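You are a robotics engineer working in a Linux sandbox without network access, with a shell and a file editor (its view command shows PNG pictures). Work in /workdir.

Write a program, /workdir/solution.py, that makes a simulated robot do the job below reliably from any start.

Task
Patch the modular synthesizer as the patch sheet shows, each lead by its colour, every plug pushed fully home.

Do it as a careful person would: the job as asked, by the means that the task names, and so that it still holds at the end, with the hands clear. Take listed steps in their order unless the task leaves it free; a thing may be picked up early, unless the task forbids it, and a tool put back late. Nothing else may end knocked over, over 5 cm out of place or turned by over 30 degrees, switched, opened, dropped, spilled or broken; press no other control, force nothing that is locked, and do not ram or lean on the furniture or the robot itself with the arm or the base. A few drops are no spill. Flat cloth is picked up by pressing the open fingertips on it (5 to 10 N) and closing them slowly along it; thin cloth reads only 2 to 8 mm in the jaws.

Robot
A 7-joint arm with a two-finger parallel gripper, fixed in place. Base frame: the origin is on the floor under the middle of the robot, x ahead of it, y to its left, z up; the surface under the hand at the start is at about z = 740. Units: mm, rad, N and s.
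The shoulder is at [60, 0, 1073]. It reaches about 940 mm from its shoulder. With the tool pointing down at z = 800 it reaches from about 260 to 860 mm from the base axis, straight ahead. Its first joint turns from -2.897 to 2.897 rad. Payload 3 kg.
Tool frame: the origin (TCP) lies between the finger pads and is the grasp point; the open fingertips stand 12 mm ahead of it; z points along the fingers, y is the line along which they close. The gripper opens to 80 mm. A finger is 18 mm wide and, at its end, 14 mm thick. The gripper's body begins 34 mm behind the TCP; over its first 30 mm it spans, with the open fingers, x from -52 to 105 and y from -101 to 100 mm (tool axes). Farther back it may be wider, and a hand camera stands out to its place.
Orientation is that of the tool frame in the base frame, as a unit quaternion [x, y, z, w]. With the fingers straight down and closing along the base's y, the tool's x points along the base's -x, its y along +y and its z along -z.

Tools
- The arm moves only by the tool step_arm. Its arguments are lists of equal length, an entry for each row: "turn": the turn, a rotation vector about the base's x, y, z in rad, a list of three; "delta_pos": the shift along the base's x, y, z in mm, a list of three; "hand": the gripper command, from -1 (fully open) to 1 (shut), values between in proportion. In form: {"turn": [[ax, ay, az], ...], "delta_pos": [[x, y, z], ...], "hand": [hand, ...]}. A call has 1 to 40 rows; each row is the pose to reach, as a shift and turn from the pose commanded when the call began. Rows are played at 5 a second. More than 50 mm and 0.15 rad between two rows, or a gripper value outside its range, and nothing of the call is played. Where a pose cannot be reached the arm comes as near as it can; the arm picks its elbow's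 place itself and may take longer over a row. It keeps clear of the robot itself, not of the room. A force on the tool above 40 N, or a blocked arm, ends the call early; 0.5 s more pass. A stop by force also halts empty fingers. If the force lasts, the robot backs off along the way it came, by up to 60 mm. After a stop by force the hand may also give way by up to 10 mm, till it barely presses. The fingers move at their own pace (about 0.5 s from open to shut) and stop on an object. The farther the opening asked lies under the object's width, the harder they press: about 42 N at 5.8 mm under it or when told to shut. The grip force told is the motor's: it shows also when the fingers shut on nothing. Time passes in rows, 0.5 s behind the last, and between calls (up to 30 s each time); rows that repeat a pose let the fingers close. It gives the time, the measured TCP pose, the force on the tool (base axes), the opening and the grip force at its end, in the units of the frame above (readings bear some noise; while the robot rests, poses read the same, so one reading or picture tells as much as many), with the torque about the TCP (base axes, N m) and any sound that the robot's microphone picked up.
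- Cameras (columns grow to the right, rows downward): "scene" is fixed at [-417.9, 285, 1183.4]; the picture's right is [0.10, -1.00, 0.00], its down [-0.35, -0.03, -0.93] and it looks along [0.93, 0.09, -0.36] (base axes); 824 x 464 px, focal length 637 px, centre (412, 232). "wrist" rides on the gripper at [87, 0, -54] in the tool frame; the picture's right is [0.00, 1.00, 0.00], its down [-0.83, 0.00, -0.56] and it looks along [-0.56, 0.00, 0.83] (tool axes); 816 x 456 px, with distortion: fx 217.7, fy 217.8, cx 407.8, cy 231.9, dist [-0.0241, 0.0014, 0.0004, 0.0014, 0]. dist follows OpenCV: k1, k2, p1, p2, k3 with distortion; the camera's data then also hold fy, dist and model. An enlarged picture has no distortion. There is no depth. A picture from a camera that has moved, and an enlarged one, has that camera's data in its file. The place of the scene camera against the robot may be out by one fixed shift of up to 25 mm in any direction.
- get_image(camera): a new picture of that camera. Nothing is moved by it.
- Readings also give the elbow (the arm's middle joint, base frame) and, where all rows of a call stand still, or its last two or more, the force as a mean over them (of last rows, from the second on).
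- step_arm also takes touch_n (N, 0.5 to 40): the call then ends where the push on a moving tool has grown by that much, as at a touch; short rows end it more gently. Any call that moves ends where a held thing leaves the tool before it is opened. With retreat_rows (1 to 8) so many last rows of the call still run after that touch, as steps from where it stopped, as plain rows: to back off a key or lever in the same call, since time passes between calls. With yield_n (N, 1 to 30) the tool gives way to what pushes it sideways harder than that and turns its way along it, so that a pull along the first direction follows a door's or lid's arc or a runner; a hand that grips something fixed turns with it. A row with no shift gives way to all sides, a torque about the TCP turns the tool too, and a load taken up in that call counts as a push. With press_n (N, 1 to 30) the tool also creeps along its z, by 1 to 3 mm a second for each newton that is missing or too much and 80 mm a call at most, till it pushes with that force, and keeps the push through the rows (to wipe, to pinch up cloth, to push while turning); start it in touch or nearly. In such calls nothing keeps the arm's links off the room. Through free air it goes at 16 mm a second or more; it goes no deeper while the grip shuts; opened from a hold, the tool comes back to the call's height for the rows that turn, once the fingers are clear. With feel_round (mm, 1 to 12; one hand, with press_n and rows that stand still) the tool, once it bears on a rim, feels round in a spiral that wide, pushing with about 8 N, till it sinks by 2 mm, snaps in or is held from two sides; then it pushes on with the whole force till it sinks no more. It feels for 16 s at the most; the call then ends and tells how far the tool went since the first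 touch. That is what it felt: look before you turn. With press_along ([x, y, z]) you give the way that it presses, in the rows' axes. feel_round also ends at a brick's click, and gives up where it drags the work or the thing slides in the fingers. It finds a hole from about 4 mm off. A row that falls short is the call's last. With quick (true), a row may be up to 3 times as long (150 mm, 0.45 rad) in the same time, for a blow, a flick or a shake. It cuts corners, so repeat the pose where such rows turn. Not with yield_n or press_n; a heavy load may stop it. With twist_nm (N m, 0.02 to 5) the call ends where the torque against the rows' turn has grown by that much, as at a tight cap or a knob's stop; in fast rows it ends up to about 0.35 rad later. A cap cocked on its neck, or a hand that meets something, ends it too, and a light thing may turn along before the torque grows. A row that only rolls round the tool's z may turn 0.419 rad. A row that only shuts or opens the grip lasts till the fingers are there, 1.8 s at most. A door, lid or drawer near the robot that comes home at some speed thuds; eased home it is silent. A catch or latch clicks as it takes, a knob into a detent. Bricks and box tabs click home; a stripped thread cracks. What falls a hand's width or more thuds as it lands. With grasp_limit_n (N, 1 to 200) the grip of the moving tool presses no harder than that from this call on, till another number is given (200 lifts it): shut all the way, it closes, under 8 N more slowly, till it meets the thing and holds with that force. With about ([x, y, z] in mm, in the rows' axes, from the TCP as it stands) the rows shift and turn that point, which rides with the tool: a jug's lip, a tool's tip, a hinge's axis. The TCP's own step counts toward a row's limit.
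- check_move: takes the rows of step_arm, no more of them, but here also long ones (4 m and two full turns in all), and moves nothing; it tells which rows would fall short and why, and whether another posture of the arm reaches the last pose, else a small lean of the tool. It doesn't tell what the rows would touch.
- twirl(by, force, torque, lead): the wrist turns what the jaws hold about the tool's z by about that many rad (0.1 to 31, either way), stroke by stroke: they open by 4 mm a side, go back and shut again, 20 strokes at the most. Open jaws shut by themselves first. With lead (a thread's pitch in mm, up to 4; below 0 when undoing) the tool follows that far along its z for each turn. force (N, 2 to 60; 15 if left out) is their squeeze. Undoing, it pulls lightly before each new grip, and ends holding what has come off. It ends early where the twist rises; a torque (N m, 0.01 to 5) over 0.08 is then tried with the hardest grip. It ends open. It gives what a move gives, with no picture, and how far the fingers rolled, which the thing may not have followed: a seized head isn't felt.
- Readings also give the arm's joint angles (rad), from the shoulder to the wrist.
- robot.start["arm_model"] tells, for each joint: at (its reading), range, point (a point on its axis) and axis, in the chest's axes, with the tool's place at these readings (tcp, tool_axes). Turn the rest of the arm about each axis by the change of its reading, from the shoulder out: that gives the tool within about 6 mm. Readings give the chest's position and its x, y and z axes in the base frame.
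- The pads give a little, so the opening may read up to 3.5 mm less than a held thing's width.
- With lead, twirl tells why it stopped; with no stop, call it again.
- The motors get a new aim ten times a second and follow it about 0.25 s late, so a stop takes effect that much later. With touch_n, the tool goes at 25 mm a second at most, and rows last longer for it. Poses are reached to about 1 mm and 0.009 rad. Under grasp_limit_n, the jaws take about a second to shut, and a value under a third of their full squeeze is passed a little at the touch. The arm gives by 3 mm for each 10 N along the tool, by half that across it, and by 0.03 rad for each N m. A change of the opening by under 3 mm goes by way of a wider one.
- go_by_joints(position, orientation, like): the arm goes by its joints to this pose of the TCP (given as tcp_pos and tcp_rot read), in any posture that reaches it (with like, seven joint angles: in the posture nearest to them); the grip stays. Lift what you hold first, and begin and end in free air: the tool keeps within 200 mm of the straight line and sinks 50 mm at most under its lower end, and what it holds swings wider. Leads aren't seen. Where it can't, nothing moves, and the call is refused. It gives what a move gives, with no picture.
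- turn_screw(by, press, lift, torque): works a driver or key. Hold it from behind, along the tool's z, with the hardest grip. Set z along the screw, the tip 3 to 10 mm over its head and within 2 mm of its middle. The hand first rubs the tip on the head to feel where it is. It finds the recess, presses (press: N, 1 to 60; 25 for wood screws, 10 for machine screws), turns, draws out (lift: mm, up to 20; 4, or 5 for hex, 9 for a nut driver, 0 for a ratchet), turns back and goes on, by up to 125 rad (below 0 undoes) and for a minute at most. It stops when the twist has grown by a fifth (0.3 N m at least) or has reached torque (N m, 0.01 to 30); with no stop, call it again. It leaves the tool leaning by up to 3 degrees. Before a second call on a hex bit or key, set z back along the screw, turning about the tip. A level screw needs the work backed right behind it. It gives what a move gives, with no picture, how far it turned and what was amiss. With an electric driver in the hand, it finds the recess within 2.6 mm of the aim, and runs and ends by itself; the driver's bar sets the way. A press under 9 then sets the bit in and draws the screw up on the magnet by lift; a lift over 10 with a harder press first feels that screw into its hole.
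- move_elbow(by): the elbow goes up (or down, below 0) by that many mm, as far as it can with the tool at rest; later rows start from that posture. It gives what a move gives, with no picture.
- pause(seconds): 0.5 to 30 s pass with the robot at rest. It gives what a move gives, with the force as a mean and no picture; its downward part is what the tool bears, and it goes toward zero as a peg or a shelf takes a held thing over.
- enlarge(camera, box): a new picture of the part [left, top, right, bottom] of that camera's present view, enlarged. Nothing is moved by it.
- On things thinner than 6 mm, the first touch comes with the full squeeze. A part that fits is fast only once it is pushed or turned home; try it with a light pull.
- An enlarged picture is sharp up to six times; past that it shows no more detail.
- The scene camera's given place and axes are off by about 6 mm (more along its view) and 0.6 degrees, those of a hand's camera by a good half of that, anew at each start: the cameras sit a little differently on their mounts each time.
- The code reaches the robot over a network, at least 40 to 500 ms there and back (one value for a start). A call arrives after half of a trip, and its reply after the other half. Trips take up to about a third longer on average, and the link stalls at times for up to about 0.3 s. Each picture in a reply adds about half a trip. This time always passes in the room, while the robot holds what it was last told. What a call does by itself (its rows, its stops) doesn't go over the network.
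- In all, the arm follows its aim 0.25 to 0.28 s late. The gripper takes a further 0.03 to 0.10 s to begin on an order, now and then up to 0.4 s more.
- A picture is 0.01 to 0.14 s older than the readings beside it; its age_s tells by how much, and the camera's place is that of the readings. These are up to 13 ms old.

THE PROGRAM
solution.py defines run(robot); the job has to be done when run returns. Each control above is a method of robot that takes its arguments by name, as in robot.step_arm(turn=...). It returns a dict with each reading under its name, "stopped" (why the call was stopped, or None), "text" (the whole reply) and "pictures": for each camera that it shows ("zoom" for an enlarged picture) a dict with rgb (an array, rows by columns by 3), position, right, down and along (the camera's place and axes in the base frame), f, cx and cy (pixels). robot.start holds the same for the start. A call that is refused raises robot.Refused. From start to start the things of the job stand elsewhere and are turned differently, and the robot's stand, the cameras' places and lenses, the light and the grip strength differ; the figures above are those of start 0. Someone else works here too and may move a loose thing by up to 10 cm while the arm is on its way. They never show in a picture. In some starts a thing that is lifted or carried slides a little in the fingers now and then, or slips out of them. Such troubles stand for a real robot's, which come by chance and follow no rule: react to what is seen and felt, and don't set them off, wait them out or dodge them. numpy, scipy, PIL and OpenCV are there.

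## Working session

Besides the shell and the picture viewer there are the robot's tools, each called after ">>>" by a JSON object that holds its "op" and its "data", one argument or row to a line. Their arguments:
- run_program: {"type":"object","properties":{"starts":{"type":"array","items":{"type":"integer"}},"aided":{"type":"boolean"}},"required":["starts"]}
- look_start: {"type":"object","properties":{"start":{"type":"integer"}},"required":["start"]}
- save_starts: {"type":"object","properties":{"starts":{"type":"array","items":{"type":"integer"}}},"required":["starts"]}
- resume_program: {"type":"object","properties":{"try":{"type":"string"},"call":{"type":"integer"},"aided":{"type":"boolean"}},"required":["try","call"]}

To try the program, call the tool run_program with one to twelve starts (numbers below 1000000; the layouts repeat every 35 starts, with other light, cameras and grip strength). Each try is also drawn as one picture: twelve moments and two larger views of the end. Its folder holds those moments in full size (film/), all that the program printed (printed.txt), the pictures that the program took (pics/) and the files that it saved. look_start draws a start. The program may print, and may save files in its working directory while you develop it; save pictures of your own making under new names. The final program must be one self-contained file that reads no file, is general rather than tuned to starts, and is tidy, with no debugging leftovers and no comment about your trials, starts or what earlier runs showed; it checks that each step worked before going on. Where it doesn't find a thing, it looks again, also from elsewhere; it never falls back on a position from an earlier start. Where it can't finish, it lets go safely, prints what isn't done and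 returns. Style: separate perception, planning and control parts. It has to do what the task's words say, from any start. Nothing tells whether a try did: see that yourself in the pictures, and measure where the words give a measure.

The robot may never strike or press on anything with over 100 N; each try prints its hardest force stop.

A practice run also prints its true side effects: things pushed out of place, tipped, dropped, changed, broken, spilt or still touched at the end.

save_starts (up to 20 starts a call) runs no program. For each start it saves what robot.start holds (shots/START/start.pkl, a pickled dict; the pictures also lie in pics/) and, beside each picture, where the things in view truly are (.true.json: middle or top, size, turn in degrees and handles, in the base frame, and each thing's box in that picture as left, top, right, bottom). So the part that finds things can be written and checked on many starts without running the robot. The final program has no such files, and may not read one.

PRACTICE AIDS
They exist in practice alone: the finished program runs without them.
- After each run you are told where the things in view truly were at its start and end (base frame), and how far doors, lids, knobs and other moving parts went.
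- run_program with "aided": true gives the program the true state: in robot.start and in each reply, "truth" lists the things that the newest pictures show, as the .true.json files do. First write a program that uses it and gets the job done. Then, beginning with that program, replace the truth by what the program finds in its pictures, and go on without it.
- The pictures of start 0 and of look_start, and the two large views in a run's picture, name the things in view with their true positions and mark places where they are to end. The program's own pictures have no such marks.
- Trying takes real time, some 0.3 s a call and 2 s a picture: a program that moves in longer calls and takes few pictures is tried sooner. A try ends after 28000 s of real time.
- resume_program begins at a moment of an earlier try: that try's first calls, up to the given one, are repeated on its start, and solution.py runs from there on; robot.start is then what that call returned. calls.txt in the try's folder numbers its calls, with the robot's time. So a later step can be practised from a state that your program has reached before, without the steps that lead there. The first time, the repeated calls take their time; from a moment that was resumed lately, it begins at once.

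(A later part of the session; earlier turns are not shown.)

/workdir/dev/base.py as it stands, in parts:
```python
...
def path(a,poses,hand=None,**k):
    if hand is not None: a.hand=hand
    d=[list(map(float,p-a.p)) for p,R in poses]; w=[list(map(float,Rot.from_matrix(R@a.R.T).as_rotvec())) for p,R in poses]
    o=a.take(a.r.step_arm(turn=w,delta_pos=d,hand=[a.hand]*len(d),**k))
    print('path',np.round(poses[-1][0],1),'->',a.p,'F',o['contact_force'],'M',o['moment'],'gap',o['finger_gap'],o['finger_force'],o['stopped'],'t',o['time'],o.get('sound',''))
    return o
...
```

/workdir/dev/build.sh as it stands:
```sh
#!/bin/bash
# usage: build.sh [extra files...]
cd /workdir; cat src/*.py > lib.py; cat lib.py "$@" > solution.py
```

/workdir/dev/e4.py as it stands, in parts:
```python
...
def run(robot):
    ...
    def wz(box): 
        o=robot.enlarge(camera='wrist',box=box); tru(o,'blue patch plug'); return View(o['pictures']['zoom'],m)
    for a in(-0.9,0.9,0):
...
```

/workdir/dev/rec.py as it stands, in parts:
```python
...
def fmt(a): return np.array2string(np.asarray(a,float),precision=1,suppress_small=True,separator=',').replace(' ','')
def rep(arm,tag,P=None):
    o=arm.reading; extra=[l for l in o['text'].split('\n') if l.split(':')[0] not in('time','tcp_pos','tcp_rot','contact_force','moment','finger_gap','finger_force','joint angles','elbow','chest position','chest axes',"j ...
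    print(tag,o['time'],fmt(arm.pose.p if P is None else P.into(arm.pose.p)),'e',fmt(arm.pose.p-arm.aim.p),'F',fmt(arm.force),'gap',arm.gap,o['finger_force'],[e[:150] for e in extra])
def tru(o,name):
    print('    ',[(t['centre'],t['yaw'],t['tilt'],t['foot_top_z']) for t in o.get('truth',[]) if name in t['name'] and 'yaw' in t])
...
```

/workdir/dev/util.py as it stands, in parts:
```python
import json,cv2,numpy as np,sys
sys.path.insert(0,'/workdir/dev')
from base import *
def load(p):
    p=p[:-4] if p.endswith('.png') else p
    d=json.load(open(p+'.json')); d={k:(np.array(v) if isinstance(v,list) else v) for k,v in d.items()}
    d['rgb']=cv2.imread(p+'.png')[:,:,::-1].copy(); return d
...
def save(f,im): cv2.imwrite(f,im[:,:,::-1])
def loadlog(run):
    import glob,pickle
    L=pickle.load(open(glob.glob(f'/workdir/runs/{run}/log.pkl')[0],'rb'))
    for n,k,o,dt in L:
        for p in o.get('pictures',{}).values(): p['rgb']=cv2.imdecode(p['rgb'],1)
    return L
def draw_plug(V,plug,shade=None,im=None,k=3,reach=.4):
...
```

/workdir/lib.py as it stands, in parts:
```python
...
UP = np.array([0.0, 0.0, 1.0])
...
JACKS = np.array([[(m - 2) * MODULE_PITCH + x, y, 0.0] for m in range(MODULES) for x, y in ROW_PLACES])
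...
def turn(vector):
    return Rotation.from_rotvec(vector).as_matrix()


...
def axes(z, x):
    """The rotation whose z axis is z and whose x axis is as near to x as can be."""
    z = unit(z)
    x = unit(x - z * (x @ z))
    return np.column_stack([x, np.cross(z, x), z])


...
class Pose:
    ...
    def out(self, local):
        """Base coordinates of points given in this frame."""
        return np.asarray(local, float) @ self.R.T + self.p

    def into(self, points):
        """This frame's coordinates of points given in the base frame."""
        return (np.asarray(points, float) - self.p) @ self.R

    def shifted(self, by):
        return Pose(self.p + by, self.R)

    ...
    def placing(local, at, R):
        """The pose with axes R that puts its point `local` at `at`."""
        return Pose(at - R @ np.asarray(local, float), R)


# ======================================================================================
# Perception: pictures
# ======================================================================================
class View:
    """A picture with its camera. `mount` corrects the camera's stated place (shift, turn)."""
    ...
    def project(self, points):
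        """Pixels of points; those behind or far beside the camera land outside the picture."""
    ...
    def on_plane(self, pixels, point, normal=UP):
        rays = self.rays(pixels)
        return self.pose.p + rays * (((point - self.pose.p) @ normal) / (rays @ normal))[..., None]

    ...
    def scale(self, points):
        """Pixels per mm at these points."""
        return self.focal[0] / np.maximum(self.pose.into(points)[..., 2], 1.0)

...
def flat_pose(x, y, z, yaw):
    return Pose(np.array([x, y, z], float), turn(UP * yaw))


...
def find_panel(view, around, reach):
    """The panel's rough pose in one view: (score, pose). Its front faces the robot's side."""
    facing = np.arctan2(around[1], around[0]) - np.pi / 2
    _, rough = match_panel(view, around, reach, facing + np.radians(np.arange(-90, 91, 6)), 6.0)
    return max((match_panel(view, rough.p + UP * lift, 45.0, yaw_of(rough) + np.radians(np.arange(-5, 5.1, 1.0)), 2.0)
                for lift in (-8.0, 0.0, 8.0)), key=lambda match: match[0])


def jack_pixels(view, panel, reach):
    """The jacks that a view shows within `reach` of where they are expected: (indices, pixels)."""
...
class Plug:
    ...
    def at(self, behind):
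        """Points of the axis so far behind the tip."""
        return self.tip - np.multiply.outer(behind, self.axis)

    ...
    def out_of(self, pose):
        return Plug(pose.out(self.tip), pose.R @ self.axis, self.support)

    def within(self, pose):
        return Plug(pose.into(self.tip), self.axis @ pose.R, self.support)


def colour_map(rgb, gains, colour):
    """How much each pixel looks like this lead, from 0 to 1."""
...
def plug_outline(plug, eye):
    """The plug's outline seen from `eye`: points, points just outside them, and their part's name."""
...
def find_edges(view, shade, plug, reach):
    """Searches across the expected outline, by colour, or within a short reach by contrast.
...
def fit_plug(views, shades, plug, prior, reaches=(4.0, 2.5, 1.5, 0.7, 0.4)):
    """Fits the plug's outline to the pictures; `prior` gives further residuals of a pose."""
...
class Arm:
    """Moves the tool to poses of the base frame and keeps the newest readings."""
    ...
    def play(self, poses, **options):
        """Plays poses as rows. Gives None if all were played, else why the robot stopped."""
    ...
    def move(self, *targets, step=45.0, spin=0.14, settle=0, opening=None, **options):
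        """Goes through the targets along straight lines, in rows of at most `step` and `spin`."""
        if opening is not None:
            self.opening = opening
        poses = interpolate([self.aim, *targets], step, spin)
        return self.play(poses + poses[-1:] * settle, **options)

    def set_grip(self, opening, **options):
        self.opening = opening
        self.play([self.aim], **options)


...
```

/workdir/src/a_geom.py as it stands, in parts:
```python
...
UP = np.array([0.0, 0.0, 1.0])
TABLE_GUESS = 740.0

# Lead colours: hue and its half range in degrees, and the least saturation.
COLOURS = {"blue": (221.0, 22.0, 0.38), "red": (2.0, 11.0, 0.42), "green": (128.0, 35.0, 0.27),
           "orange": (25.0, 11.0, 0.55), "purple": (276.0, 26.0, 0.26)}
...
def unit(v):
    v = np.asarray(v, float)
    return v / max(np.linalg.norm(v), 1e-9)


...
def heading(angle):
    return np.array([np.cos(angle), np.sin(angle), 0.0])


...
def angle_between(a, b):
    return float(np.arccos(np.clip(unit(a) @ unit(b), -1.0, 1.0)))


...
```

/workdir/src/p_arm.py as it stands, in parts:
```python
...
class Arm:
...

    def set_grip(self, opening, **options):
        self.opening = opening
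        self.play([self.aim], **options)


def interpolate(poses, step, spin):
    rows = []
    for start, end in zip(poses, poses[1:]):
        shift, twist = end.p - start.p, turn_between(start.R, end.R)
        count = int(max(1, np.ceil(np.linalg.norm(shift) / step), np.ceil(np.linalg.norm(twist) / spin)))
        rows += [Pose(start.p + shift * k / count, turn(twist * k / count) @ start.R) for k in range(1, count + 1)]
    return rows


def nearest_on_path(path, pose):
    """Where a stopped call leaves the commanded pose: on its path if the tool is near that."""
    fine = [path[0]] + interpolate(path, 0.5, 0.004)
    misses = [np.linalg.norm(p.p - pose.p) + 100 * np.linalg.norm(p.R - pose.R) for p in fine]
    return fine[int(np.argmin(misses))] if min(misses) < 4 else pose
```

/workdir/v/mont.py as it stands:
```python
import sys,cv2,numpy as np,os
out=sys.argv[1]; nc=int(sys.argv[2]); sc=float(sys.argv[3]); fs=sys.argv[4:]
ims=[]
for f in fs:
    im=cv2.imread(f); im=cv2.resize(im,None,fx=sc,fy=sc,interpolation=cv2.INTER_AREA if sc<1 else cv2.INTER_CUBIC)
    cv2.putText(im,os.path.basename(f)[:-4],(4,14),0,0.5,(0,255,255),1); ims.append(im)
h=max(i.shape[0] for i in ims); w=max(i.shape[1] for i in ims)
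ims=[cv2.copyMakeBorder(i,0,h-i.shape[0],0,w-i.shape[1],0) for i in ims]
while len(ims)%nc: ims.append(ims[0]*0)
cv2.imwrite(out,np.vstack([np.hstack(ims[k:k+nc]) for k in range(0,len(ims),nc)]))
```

```bash
cd /workdir; cat > dev/t_shape.py <<'E'
import sys; sys.path.insert(0,'/workdir/dev'); sys.path.insert(0,'/workdir')
from util import loadlog,save,draw_plug
import lib
from lib import *
np.set_printoptions(precision=2,suppress=True,linewidth=160)
m=np.array([0.393,3.648,-1.833,0.001,-0.003,0.004]); G=np.array([.98,1,1.04])
cam=Pose(np.array([86.4,0.1,-53.8]),axes([-.562,0,.827],np.array([0,1.,0])))
L=loadlog('007_start0'); Vs=[View(o['pictures']['zoom'],m) for n,k,o,dt in L if n=='enlarge']
sh=[colour_map(V.rgb,G,'blue') for V in Vs]
d=np.array([-0.629,-0.777,0]); ims=[]
def report(Vs,sh,p):
    for V,s in zip(Vs,sh):
        e,nn,cl=find_edges(V,s,p,.5); pts,_,parts=plug_outline(p,V.pose.p)
        r=((e-V.project(pts))*nn).sum(1)/V.scale(p.middle)
        print('   px/mm %.1f'%V.scale(p.middle),{str(k):(round(float(np.median(r[cl&(parts==k)])),2),int((cl&(parts==k)).sum())) for k in np.unique(parts) if (cl&(parts==k)).any()})
for c in([199,408,745.5],[164,437,745.5]):
    p=fit_plug(Vs[:3],sh[:3],Plug(c+25*d,d),lambda p:[0.]); print(p.at(25),p.axis,p.support); report(Vs[:3],sh[:3],p)
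ims=[draw_plug(V,p,s,k=2) for V,s in zip(Vs[:3],sh)]
for V,s,a in zip(Vs[3:],sh[3:],(90,5,5,5)):
    R=V.stated.R@cam.R.T; T=Pose(V.stated.p-R@cam.p,R)
    ax=np.array([np.sin(np.radians(a)),0,np.cos(np.radians(a))])
    p=fit_plug([V],[s],Plug(np.array([2,0,7.5])+ax*(38 if a>80 else 36),ax).out_of(T),lambda p:[0.0])
    q=p.within(T); print(q.tip,np.degrees(np.arctan2(q.axis[0],q.axis[2])),q.axis,q.support,p.at(25),p.tip[2]); report([V],[s],p)
    ims.append(draw_plug(V,p,s,k=2))
save('v/m.png',np.vstack([np.hstack(ims[:4]),np.hstack(ims[4:]+[ims[0]*0])]))
E
python3 dev/t_shape.py
```

```text
[200.11 409.84 746.24] [-0.63 -0.77  0.  ] 0.7575757575757576
   px/mm 6.1 {'back': (0.05, 1), 'barrel': (-0.12, 44), 'front': (0.52, 4), 'pin': (-0.05, 6), 'tail': (-0.01, 4), 'tip': (-0.18, 6)}
   px/mm 6.9 {'barrel': (-0.12, 41), 'pin': (-0.08, 7), 'tail': (-0.02, 8), 'tip': (-0.08, 3)}
   px/mm 6.4 {'back': (-0.49, 1), 'barrel': (-0.05, 48), 'front': (0.23, 8), 'pin': (-0.02, 12), 'tail': (0.03, 8)}
[164.59 438.54 746.21] [-0.63 -0.77  0.01] 0.75
   px/mm 6.9 {'back': (-0.46, 1), 'barrel': (-0.1, 48), 'front': (0.07, 6), 'pin': (-0.06, 11), 'tail': (0.07, 8), 'tip': (0.0, 5)}
   px/mm 6.1 {'barrel': (-0.04, 28), 'front': (0.47, 8), 'pin': (-0.02, 4), 'tip': (0.25, 6)}
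   px/mm 6.4 {'back': (-0.26, 4), 'barrel': (-0.09, 47), 'front': (-0.01, 5), 'pin': (-0.02, 12), 'tail': (0.09, 8)}
[38.93  0.24  4.96] 97.38040563069553 [ 0.99  0.01 -0.13] 0.7045454545454546 [199.54 409.79 744.92] 748.1024670538557
   px/mm 8.6 {'barrel': (0.01, 43), 'front': (0.04, 5), 'pin': (-0.03, 12), 'tip': (-0.03, 4)}
[-0.22  0.09 49.82] 7.953165080134508 [ 0.14 -0.    0.99] 0.3977272727272727 [321.72 466.   842.02] 817.2557116813457
   px/mm 7.3 {'barrel': (0.35, 42), 'front': (0.0, 10), 'pin': (0.05, 12), 'tip': (0.0, 6)}
[ 3.83  0.1  46.08] 10.155973448969101 [0.18 0.   0.98] 0.5909090909090909 [397.99 465.2  828.31] 803.693013740667
   px/mm 7.6 {'back': (0.32, 3), 'barrel': (0.13, 40), 'front': (-0.02, 9), 'pin': (-0.05, 5), 'tail': (0.24, 4), 'tip': (0.37, 3)}
[ 2.23  0.16 45.9 ] 4.764580774636199 [0.08 0.   1.  ] 0.45454545454545453 [388.66 454.93 813.67] 788.7580727549619
   px/mm 7.7 {'barrel': (0.16, 40), 'front': (0.01, 10), 'pin': (0.03, 5), 'tail': (0.45, 6), 'tip': (-0.05, 1)}
```

View /workdir/v/m.png

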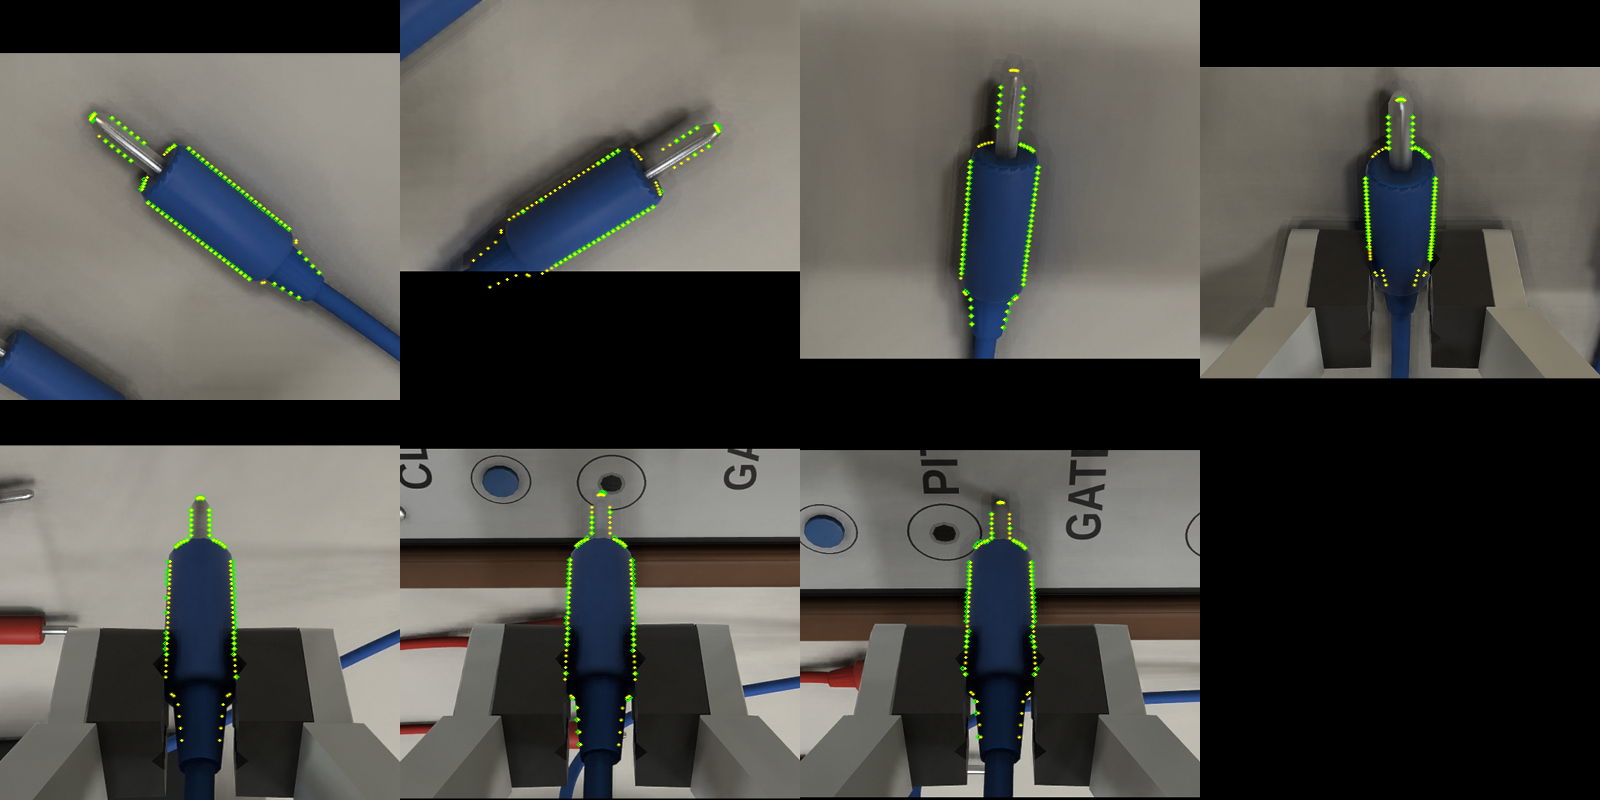

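```bash
cd /workdir; python3 - <<'E'
import sys; sys.path.insert(0,'dev'); sys.path.insert(0,'.')
from util import *
g=lambda im:(255*(im/255.)**0.5).astype(np.uint8)
a=load('runs/004_start0/pics/003_zoom')['rgb'][390:453,160:260]
b=load('runs/004_start0/pics/014_zoom')['rgb'][385:453,70:170]
c=load('runs/005_start0/pics/009_zoom')['rgb'][130:290,270:500]
d=load('runs/004_start0/pics/013_wrist')['rgb'][280:345,270:345]
save('v/m.png',np.hstack([cv2.resize(g(i),(int(i.shape[1]*330/i.shape[0]),330),interpolation=cv2.INTER_CUBIC) for i in(a,b,c,d)]))
E
```

```text
(no output)
```

View /workdir/v/m.png

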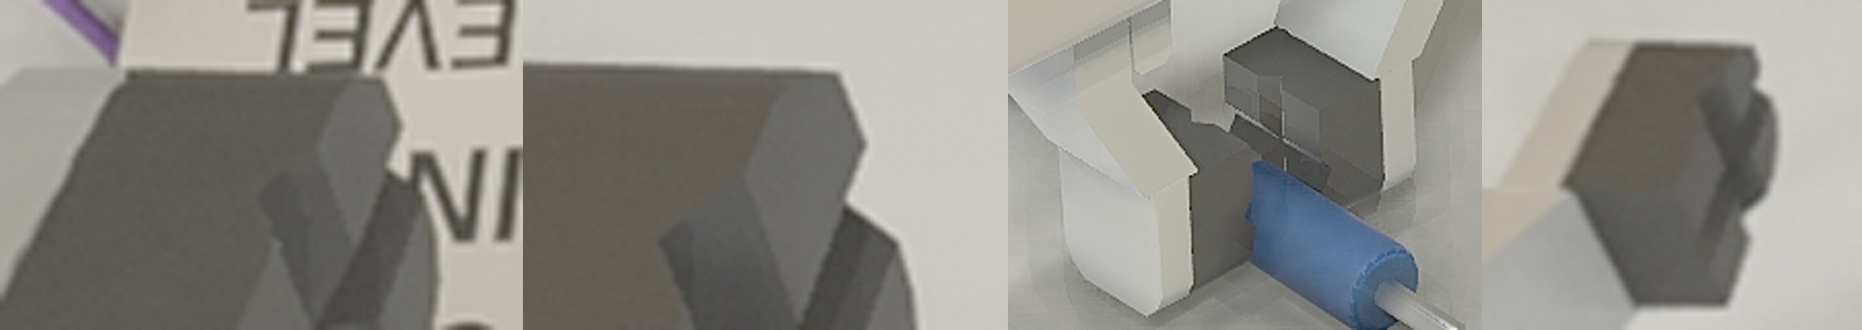

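```bash
cd /workdir; cat > dev/e5.py <<'E'
@recorded
def run(robot):
    arm=Arm(robot); P=flat_pose(484.33,343.33,792.3,np.radians(-49.28)); u,v=P.R[:,0],P.R[:,1]
    R=turn(v*np.radians(4))@axes(-UP,u); tt=np.array([5.0,0.1,42.6]); J=P.out(JACKS[0])
    def tip(): return fmt(P.into(arm.pose.out(tt))-JACKS[0])
    for off in([0,2.5],[0,1.7],[0,1.0],[0,0]):
        arm.move(Pose.placing(tt,J+u*off[0]+v*off[1]+UP*3,R),settle=1); print('hover',tip())
        arm.move(arm.aim.shifted(-UP*21),step=2,touch_n=4); print('down',tip()); rep(arm,'   ',P)
        if off[1]>0:
            arm.move(arm.aim.shifted(UP*(J[2]+4-arm.pose.out(tt)[2])),step=4); rep(arm,'  out',P)
    for k in range(5):
        arm.move(arm.aim.shifted(-UP*1.5),settle=2); print('push',tip()); rep(arm,'   ',P)
    o=robot.enlarge(camera='wrist',box=[360,230,456,345]); tru(o,'blue patch plug')
    arm.move(arm.aim.shifted(UP*4)); arm.set_grip(22); arm.move(arm.aim.shifted(UP*25+u*10),arm.aim.shifted(UP*100+u*50)); rep(arm,'clear',P)
    o=robot.get_image(camera='scene'); tru(o,'blue patch plug'); robot.get_image(camera='wrist')
E
dev/build.sh dev/rec.py dev/e5.py
```

```text
(no output)
```

>>> {"op": "resume_program", "data": {
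  "try": "007_start0",
  "call": 23,
  "aided": true
}}

```text
start 0: the program ran to its end; ended at 61 s after 22 calls; force stops 0; side effects: none; picture: runs/008_start0/film.png
truly, at the start (base frame, mm): blue patch lead middle [252.0, 509.0, 742.0]; blue patch plug middle [164.0, 437.0, 745.0], turned -39.0 degrees; blue patch plug middle [199.0, 408.0, 745.0], turned -39.0 degrees; red patch lead middle [399.0, 659.0, 742.0]; red patch plug middle [311.0, 587.0, 746.0], turned -39.0 degrees; red patch plug middle [347.0, 558.0, 745.0], turned -39.0 degrees; green patch lead middle [408.0, 180.0, 742.0]; green patch plug middle [274.0, 320.0, 745.0], turned -139.0 degrees; green patch plug middle [542.0, 41.0, 745.0], turned -139.0 degrees; orange patch lead middle [694.0, 238.0, 742.0]; orange patch plug middle [605.0, 168.0, 745.0], turned -41.0 degrees; orange patch plug middle [640.0, 138.0, 745.0], turned -41.0 degrees; purple patch lead middle [777.0, 253.0, 742.0]; purple patch plug middle [722.0, 154.0, 745.0], turned -17.0 degrees; purple patch plug middle [766.0, 140.0, 745.0], turned -17.0 degrees; modular synthesizer middle [484.0, 342.0, 768.0], turned -49.0 degrees
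truly, at the end (base frame, mm): blue patch lead middle [310.0, 509.0, 785.0]; blue patch plug middle [169.0, 443.0, 746.0], turned -61.0 degrees; blue patch plug middle [395.0, 464.0, 810.0], turned 32.0 degrees; red patch lead middle [399.0, 660.0, 742.0]; red patch plug middle [301.0, 600.0, 746.0], turned -50.0 degrees; red patch plug middle [347.0, 558.0, 745.0], turned -39.0 degrees; green patch lead middle [408.0, 180.0, 742.0]; green patch plug middle [274.0, 320.0, 745.0], turned -139.0 degrees; green patch plug middle [542.0, 41.0, 745.0], turned -139.0 degrees; orange patch plug middle [640.0, 138.0, 745.0], turned -41.0 degrees; purple patch lead middle [777.0, 253.0, 742.0]; purple patch plug middle [722.0, 154.0, 745.0], turned -17.0 degrees; purple patch plug middle [766.0, 140.0, 745.0], turned -17.0 degrees; modular synthesizer middle [484.0, 342.0, 768.0], turned -49.0 degrees; patch sheet middle [664.0, 525.0, 873.0], turned -47.0 degrees; address label middle [178.0, 670.0, 815.0], turned -45.0 degrees
hover [-0.2,2.7,2.]
down [-0.,2.6,0.1]
    38.4 [-151.1,15.,42.9] e [0.3,0.2,-0.1] F [-0.7,-1.,0.3] gap 9.5 42.0 ["stopped in row 4: the force on the tool changed by as much as was asked; the commanded pose now lies on the row's line, as far along as the tool got"]
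  out 39.3 [-151.2,14.9,45.8] e [0.2,0.3,-1.1] F [-1.,-0.5,0.7] gap 9.5 42.0 []
hover [-0.2,2.7,2.]
down [-0.2,2.1,-0.]
    41.9 [-151.3,14.4,42.8] e [0.4,0.6,-0.2] F [0.,-0.3,0.5] gap 9.5 42.2 ["stopped in row 4: the force on the tool changed by as much as was asked; the commanded pose now lies on the row's line, as far along as the tool got"]
  out 43.0 [-150.4,15.5,47.] e [1.8,0.6,-0.] F [0.7,0.,-0.2] gap 9.5 41.8 []
hover [-0.,2.1,2.5]
down [0.2,1.9,-0.2]
    45.5 [-150.9,14.3,42.6] e [1.,0.6,0.1] F [-0.1,0.9,1.1] gap 9.5 42.7 ["stopped in row 3: the force on the tool changed by as much as was asked; the commanded pose now lies on the row's line, as far along as the tool got"]
  out 46.7 [-151.4,14.2,46.8] e [0.6,0.9,0.1] F [0.2,-1.1,0.4] gap 9.5 42.2 []
hover [-0.1,0.2,3.1]
down [0.,0.2,-0.5]
    49.3 [-151.1,12.5,42.3] e [0.4,0.3,-0.2] F [0.3,-0.4,0.3] gap 9.5 42.1 ["stopped in row 4: the force on the tool changed by as much as was asked; the commanded pose now lies on the row's line, as far along as the tool got"]
push [-0.,0.1,-0.7]
    50.6 [-151.1,12.5,42.1] e [0.3,0.3,1.1] F [-0.2,-0.9,2.7] gap 9.5 42.2 ['mean force: [-0.83, -0.31, 2.34]']
push [-0.1,-0.3,-1.5]
    52.0 [-151.3,12.1,41.3] e [-0.1,0.2,1.8] F [-0.7,-1.6,7.] gap 9.5 41.4 ['mean force: [-1.8, -1.47, 6.81]']
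push [-0.5,-1.2,-4.7]
    53.3 [-151.6,11.3,38.1] e [-0.9,-0.1,0.1] F [-1.5,-1.9,3.2] gap 9.5 42.1 ['mean force: [-1.7, -1.49, 3.25]']
push [-0.4,-1.3,-7.]
    54.6 [-151.5,11.1,35.8] e [-1.,-0.3,-0.7] F [-3.6,-0.8,1.] gap 9.5 42.2 ['mean force: [-2.59, -2.31, 2.03]']
push [-0.3,-1.1,-7.8]
    56.0 [-151.5,11.3,35.] e [-0.8,-0.2,-0.] F [-3.4,-4.8,4.6] gap 9.5 41.6 ['mean force: [-2.93, -3.9, 4.12]']
     [([169.0, 443.0, 746.0], -61.0, 90, [738.0, 753.0]), ([396.0, 464.0, 809.0], 31.0, 2, [784.0, 834.0])]
clear 59.8 [-102.3,10.8,138.] e [-1.7,0.1,-1.] F [0.,-0.1,0.8] gap 21.9 0.1 []
     [([169.0, 443.0, 746.0], -61.0, 90, [738.0, 753.0]), ([395.0, 464.0, 810.0], 32.0, 3, [785.0, 836.0])]
real time 50 s, calls 23
```

```bash
cd /workdir; cat > dev/t_chk.py <<'E'
import sys; sys.path.insert(0,'/workdir/dev'); sys.path.insert(0,'/workdir')
from util import loadlog,save,draw_plug,load
from lib import *
np.set_printoptions(precision=2,suppress=True,linewidth=160)
m=np.array([0.393,3.648,-1.833,0.001,-0.003,0.004]); P=flat_pose(484.33,343.33,792.3,np.radians(-49.28))
for run in('007_start0','008_start0'):
  L=loadlog(run)
  for n,k,o,dt in L:
    if n=='step_arm': T=Pose(np.array(o['tcp_pos']),Rotation.from_quat(o['tcp_rot']).as_matrix())
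    if 'pictures' in o and n!='start':
        pic=o['pictures'].get('zoom',o['pictures'].get('wrist'))
        if pic is None: continue
        V=View(pic,m); print(T.into(V.stated.p),T.R.T@V.stated.R[:,0])
        i,px=jack_pixels(V,P,4)
        if len(i): print('   jacks',i,(P.into(V.on_plane(px,P.p))-JACKS[i])[:4,:2].tolist())
E
python3 dev/t_chk.py; python3 v/mont.py v/m.png 2 1 $(ls runs/008_start0/pics/*.png | tail -n 3) $(ls runs/007_start0/pics/*.png | tail -n 1)
```

```text
[ 86.     0.91 -53.84] [-0.  1. -0.]
[ 85.88  -0.13 -53.97] [-0.  1.  0.]
[ 85.54   0.07 -54.15] [0. 1. 0.]
[ 85.65   0.62 -53.67] [-0.  1. -0.]
[ 85.39  -0.97 -53.27] [0. 1. 0.]
[ 85.98  -1.03 -53.97] [-0.  1.  0.]
[ 86.22  -0.69 -53.77] [-0.  1. -0.]
   jacks [0 2] [[0.011429786682100485, -0.38503074645993607], [-0.022222042083740234, -0.37244129180913177]]
[ 86.27  -1.08 -53.63] [-0.  1. -0.]
[ 86.56  -0.7  -53.76] [0. 1. 0.]
   jacks [1 2 3 4 5 6 8] [[0.05648183822633257, -0.6522617340088459], [-0.0685422420501709, -0.6593472957611652], [-0.06504487991487906, -0.6606452465059736], [0.0587801929745595, -0.5483093261321592]]
```

View /workdir/v/m.png

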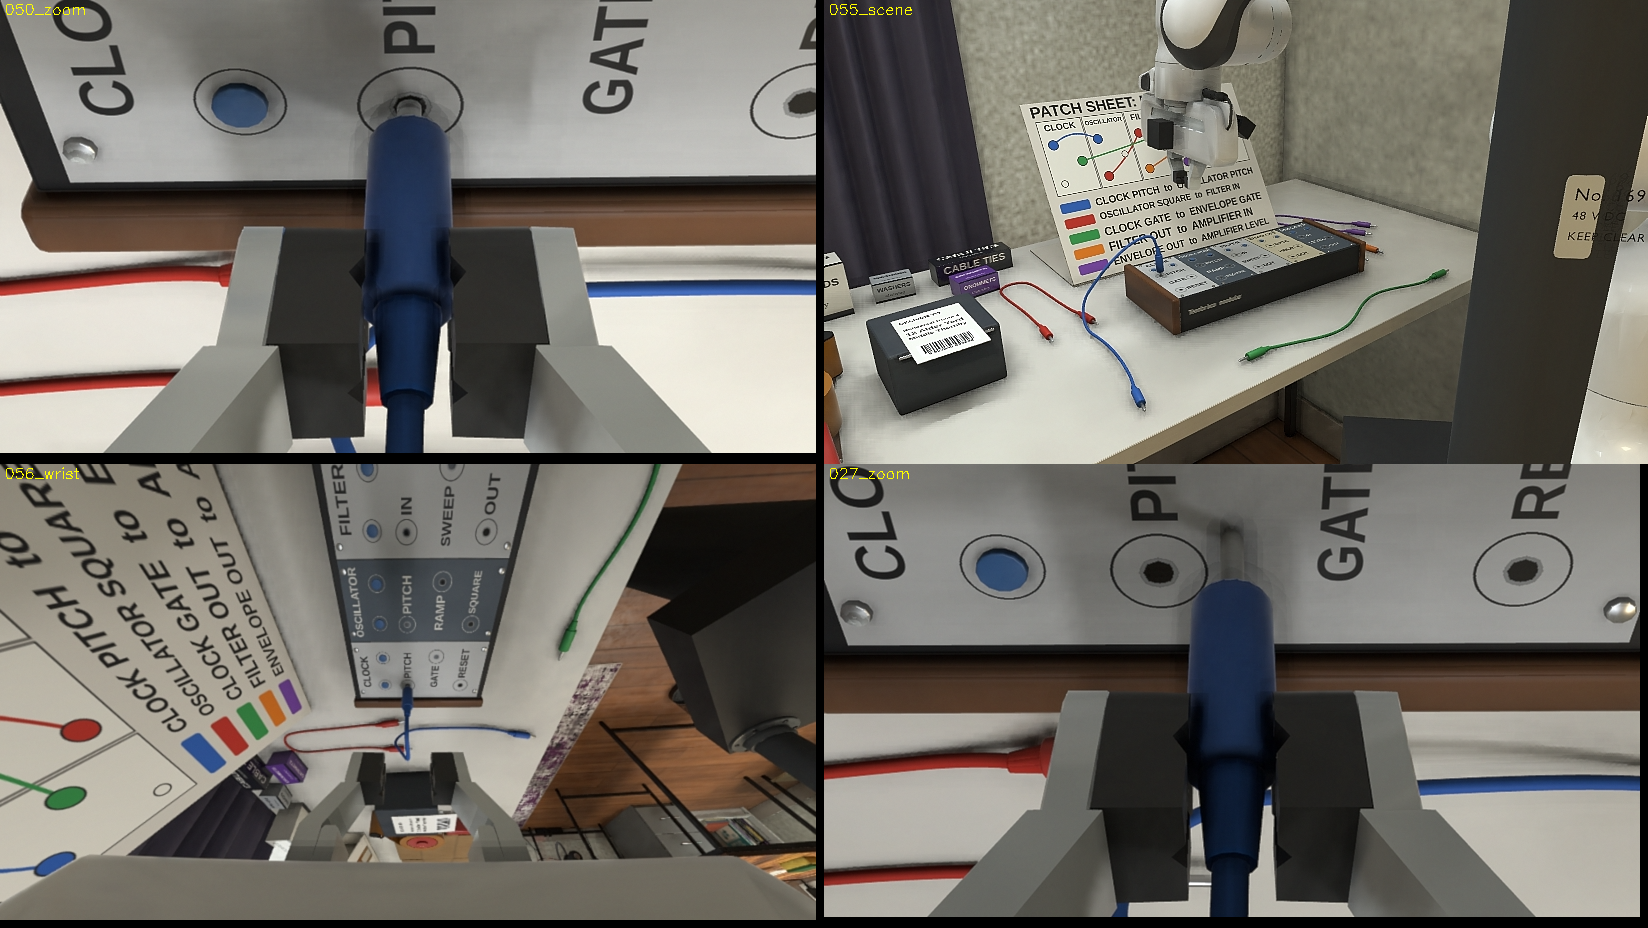

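```bash
cd /workdir; cat > dev/e5.py <<'E'
@recorded
def run(robot):
    arm=Arm(robot); P=flat_pose(484.33,343.33,792.3,np.radians(-49.28)); u,v=P.R[:,0],P.R[:,1]
    R=turn(v*np.radians(4))@axes(-UP,u); tt=np.array([5.0,0.1,42.6]); J=P.out(JACKS[0])-1.3*v
    def tip(): return fmt((arm.pose.out(tt)-J)@P.R)
    arm.move(Pose.placing(tt,J+UP*3,R),settle=1); print('hover',tip())
    arm.move(arm.aim.shifted(-UP*9),step=2,touch_n=8); print('down',tip()); rep(arm,'   ',P)
    for k in range(11):
        arm.move(arm.aim.shifted(-UP*1.5),settle=2); print('push',tip(),arm.reading['mean force'],arm.reading.get('sound'),[k for k in arm.reading if 'soun' in k or 'hear' in k])
        if arm.force[2]>22: break
    rep(arm,'   ',P)
    o=robot.enlarge(camera='wrist',box=[360,230,456,345]); tru(o,'blue patch plug')
    arm.move(arm.aim.shifted(UP*5),settle=2); print('up',tip(),arm.reading['mean force'])
    for k in range(6):
        arm.move(arm.aim.shifted(UP*1.5),settle=2); print('pull',tip(),arm.reading['mean force'])
    arm.move(arm.aim.shifted(UP*15)); rep(arm,'out',P)
    arm.move(Pose.placing(tt,J+UP*2+u*2+v*1.5,R),settle=1); print('hover',tip())
    arm.move(arm.aim.shifted(-UP*5),step=2,touch_n=3); print('down',tip())
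    arm.play([arm.aim]*3,press_n=15,feel_round=4,press_along=[0,0,-1]); print('feel',tip()); rep(arm,'   ',P); print(arm.reading['text'][-600:])
    o=robot.enlarge(camera='wrist',box=[360,230,456,345]); tru(o,'blue patch plug'); tru(o,'synth')
    arm.set_grip(22); arm.move(arm.aim.shifted(UP*25+u*10),arm.aim.shifted(UP*60+u*50)); rep(arm,'clear',P)
    o=robot.enlarge(camera='wrist',box=[340,200,476,330]); tru(o,'blue patch plug')
E
dev/build.sh dev/rec.py dev/e5.py
```

```text
(no output)
```

>>> {"op": "resume_program", "data": {
  "try": "007_start0",
  "call": 23,
  "aided": true
}}

```text
start 0: the program ran to its end; ended at 75 s after 29 calls; force stops 0; side effects: none; picture: runs/009_start0/film.png
truly, at the start (base frame, mm): blue patch lead middle [252.0, 509.0, 742.0]; blue patch plug middle [164.0, 437.0, 745.0], turned -39.0 degrees; blue patch plug middle [199.0, 408.0, 745.0], turned -39.0 degrees; red patch lead middle [399.0, 659.0, 742.0]; red patch plug middle [311.0, 587.0, 746.0], turned -39.0 degrees; red patch plug middle [347.0, 558.0, 745.0], turned -39.0 degrees; green patch lead middle [408.0, 180.0, 742.0]; green patch plug middle [274.0, 320.0, 745.0], turned -139.0 degrees; green patch plug middle [542.0, 41.0, 745.0], turned -139.0 degrees; orange patch lead middle [694.0, 238.0, 742.0]; orange patch plug middle [605.0, 168.0, 745.0], turned -41.0 degrees; orange patch plug middle [640.0, 138.0, 745.0], turned -41.0 degrees; purple patch lead middle [777.0, 253.0, 742.0]; purple patch plug middle [722.0, 154.0, 745.0], turned -17.0 degrees; purple patch plug middle [766.0, 140.0, 745.0], turned -17.0 degrees; modular synthesizer middle [484.0, 342.0, 768.0], turned -49.0 degrees
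truly, at the end (base frame, mm): blue patch lead middle [311.0, 509.0, 782.0]; blue patch plug middle [169.0, 443.0, 746.0], turned -61.0 degrees; blue patch plug middle [396.0, 463.0, 803.0], turned 31.0 degrees; red patch lead middle [399.0, 660.0, 742.0]; red patch plug middle [301.0, 600.0, 746.0], turned -50.0 degrees; red patch plug middle [347.0, 558.0, 745.0], turned -39.0 degrees; green patch lead middle [408.0, 180.0, 742.0]; green patch plug middle [274.0, 320.0, 745.0], turned -139.0 degrees; green patch plug middle [542.0, 41.0, 745.0], turned -139.0 degrees; orange patch plug middle [640.0, 138.0, 745.0], turned -41.0 degrees; purple patch lead middle [777.0, 253.0, 742.0]; purple patch plug middle [722.0, 154.0, 745.0], turned -17.0 degrees; purple patch plug middle [766.0, 140.0, 745.0], turned -17.0 degrees; modular synthesizer middle [484.0, 342.0, 768.0], turned -49.0 degrees; patch sheet middle [664.0, 525.0, 873.0], turned -47.0 degrees; address label middle [178.0, 670.0, 815.0], turned -45.0 degrees
sh [-0.3,-0.2,-6.7] [-0.54, -1.15, 2.81] None []
push [-0.1,-0.1,-7.8] [-0.25, -0.89, 3.62] None []
push [-0.1,-0.1,-8.1] [-0.57, -0.86, 5.04] None []
push [-0.3,0.2,-9.] [-2.8, -2.31, 6.79] None []
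push [-0.4,0.2,-9.7] [-1.55, -2.58, 9.43] None []
push [-0.3,0.2,-12.4] [-1.16, -2.94, 7.6] None ['heard']
push [-0.4,0.,-13.8] [-1.13, -0.88, 8.0] None []
push [-0.3,0.,-14.] [-1.55, -1.75, 10.23] None []
push [-0.4,0.,-14.] [-2.23, -2.49, 13.4] None []
push [-0.4,0.1,-14.] [-2.94, -3.65, 17.22] None []
push [-0.4,0.2,-14.1] [-3.54, -4.03, 20.27] None []
    53.4 [-151.4,11.2,28.7] e [0.2,0.5,8.4] F [-3.2,-3.,20.2] gap 9.5 42.0 ['mean force: [-3.54, -4.03, 20.27]']
     [([169.0, 442.0, 746.0], -61.0, 90, [738.0, 753.0]), ([396.0, 463.0, 803.0], 31.0, 2, [778.0, 828.0])]
up [-0.3,0.2,-14.1] [-1.81, -1.77, 10.61]
pull [-0.3,0.2,-14.1] [-0.55, -0.58, 5.96]
pull [-0.3,0.2,-14.] [-0.54, -0.35, 3.38]
pull [-0.3,0.1,-14.] [0.37, 0.93, -2.07]
pull [-0.3,0.1,-14.] [0.47, 0.42, -5.79]
pull [-0.3,0.2,-12.6] [0.3, 0.24, -8.02]
pull [-0.2,0.2,-11.3] [-0.26, -2.48, -8.15]
out 64.0 [-151.5,11.7,49.6] e [0.5,0.9,0.3] F [-0.7,-0.3,-0.7] gap 9.5 42.2 ['heard: pop']
hover [1.7,1.7,2.5]
down [1.5,2.2,-0.2]
feel [-0.4,0.1,-13.8]
    71.8 [-151.6,11.4,29.] e [0.,0.,0.] F [0.2,1.1,-0.9] gap 9.5 42.4 ['mean force: [-0.83, -0.71, 7.17]', 'the tool went since the first touch: [-2.5, 0.6, -13.4]', 'heard: snap', 'stopped in row 3: it sank and bears again, or is held from two sides; the commanded pose is now the measured one']
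.908, -0.418, -0.033, -0.008]
contact_force: [0.2, 1.1, -0.9]
mean force: [-0.83, -0.71, 7.17]
moment: [0.1, -0.04, -0.02]
finger_gap: 9.5
finger_force: 42.4
joint angles: [0.215, 0.628, 0.705, 2.101, -0.576, 0.623, -0.972]
elbow: [278.9, 102.7, 1292.5]
joints allow a turn about the tool's z of: [4.014, -2.967]
the tool went since the first touch: [-2.5, 0.6, -13.4]
chest position: [0.2, -0.1, 1073.0]
chest axes: [[1.0, 0.0, 0.0], [0.0, 1.0, -0.0001], [0.0, 0.0001, 1.0]]
heard: snap
stopped in row 3: it sank and bears again, or is held from two sides; the commanded pose is now the measured one
     [([169.0, 443.0, 746.0], -61.0, 90, [738.0, 753.0]), ([396.0, 464.0, 803.0], 31.0, 2, [778.0, 828.0])]
     [([484.0, 342.0, 768.0], -49.0, 0, [740.0, 796.0])]
clear 74.6 [-99.7,11.5,87.8] e [1.3,-1.4,-1.2] F [0.9,0.8,0.6] gap 22.1 0.1 []
     [([169.0, 443.0, 746.0], -61.0, 90, [738.0, 753.0]), ([396.0, 463.0, 803.0], 31.0, 2, [778.0, 828.0])]
real time 71 s, calls 30
```

```bash
cd /workdir; python3 - <<'E'
s=open('src/p_arm.py').read()
a=s.index('def interpolate'); b=s.index('def nearest_on_path')
s=s[:a]+'''def interpolate(poses, step, spin):
    """Rows along straight lines through the poses, turning the way that the wrist allows."""
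    rows = []
    for start, end in zip(poses, poses[1:]):
        first, last = lean_and_yaw(start), lean_and_yaw(end)
        shift, change = end.p - start.p, last - first
        count = int(max(1, np.ceil(np.linalg.norm(shift) / step), np.ceil(np.linalg.norm(change) / spin)))
        for k in range(1, count + 1):
            *lean, yaw = first + change * k / count
            rows.append(Pose(start.p + shift * k / count, turn([*lean, 0.0]) @ axes(-UP, heading(yaw))))
    return rows


'''+s[b:]
s=s.replace('''    def set_grip(self''','''    def can_reach(self, *targets):
        reply = self.robot.check_move(**self.rows(interpolate([self.aim, *targets], 150.0, 0.6)))
        return reply

    def set_grip(self''')
open('src/p_arm.py','w').write(s)
s=open('src/a_geom.py').read()
s+='''
def wrist_roll(pose):
    """How far the tool is turned from having its camera towards the shoulder, within the wrist's range."""
    return lean_and_yaw(pose)[2] - np.pi - bearing(pose.p)


def bearing(point):
    return float(np.arctan2(point[1] - SHOULDER[1], point[0] - SHOULDER[0]))


def lean_and_yaw(pose):
    """A tool pose's lean from straight down (a level rotation vector) and its unwound yaw."""
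    normal = np.cross(-UP, pose.R[:, 2])
    lean = unit(normal) * angle_between(-UP, pose.R[:, 2])
    x = turn(-lean) @ pose.R[:, 0]
    cut = bearing(pose.p) + sum(ROLL_RANGE) / 2
    return np.array([lean[0], lean[1], cut + (np.arctan2(x[1], x[0]) - cut) % (2 * np.pi)])

'''
s=s.replace('''TABLE_GUESS = 740.0
''','''TABLE_GUESS = 740.0
SHOULDER = np.array([60.0, 0.0, 1073.0])
ROLL_RANGE = (-2.0, 3.57)
''')
open('src/a_geom.py','w').write(s)
E
cat > dev/e6.py <<'E'
@recorded
def run(robot):
    arm=Arm(robot); s=robot.start
    sc,P=find_panel(View(s['pictures']['wrist']),np.r_[arm.pose.p[:2],792],500); P.p[2]=792
    u,v=P.R[:,0],P.R[:,1]
    def shot(*sets):
        V=View(robot.get_image(camera='wrist')['pictures']['wrist'])
        for pts in sets:
            q=V.project(P.out(pts)); lo=np.maximum(q.min(0)-20,0); hi=np.minimum(q.max(0)+20,V.size)
            robot.enlarge(camera='wrist',box=[int(lo[0]),int(lo[1]),int(hi[0]),int(hi[1])])
    arm.move(Pose(P.out([0,-40,200]),axes(-UP,-v)),settle=1); shot(JACKS)
    arm.move(Pose(P.out([0,-70,200]),axes(-UP+0.6*v,-v)),settle=1); shot(JACKS,[[x,y,z] for x in(-230,230) for y,z in((160,40),(300,220))])
    if s['tcp_pos'][1]<90:
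      for x in(800,850,880):
        o=arm.can_reach(Pose(np.array([x,0,900.]),axes(-UP,heading(np.pi))),Pose(np.array([x,0,753.]),axes(-UP,heading(np.pi)))); print({k:w for k,w in o.items() if k!='text'})
    arm.move(Pose(P.out([150,-30,200]),axes(-UP,-u)),settle=1); shot([[x,y,z] for x,z in((40,0),(370,-52)) for y in(-150,150)])
    arm.move(Pose(P.out([-150,-30,200]),axes(-UP,u)),settle=1); shot([[x,y,z] for x,z in((-40,0),(-370,-52)) for y in(-150,150)])
E
dev/build.sh dev/rec.py dev/e6.py
```

```text
(no output)
```

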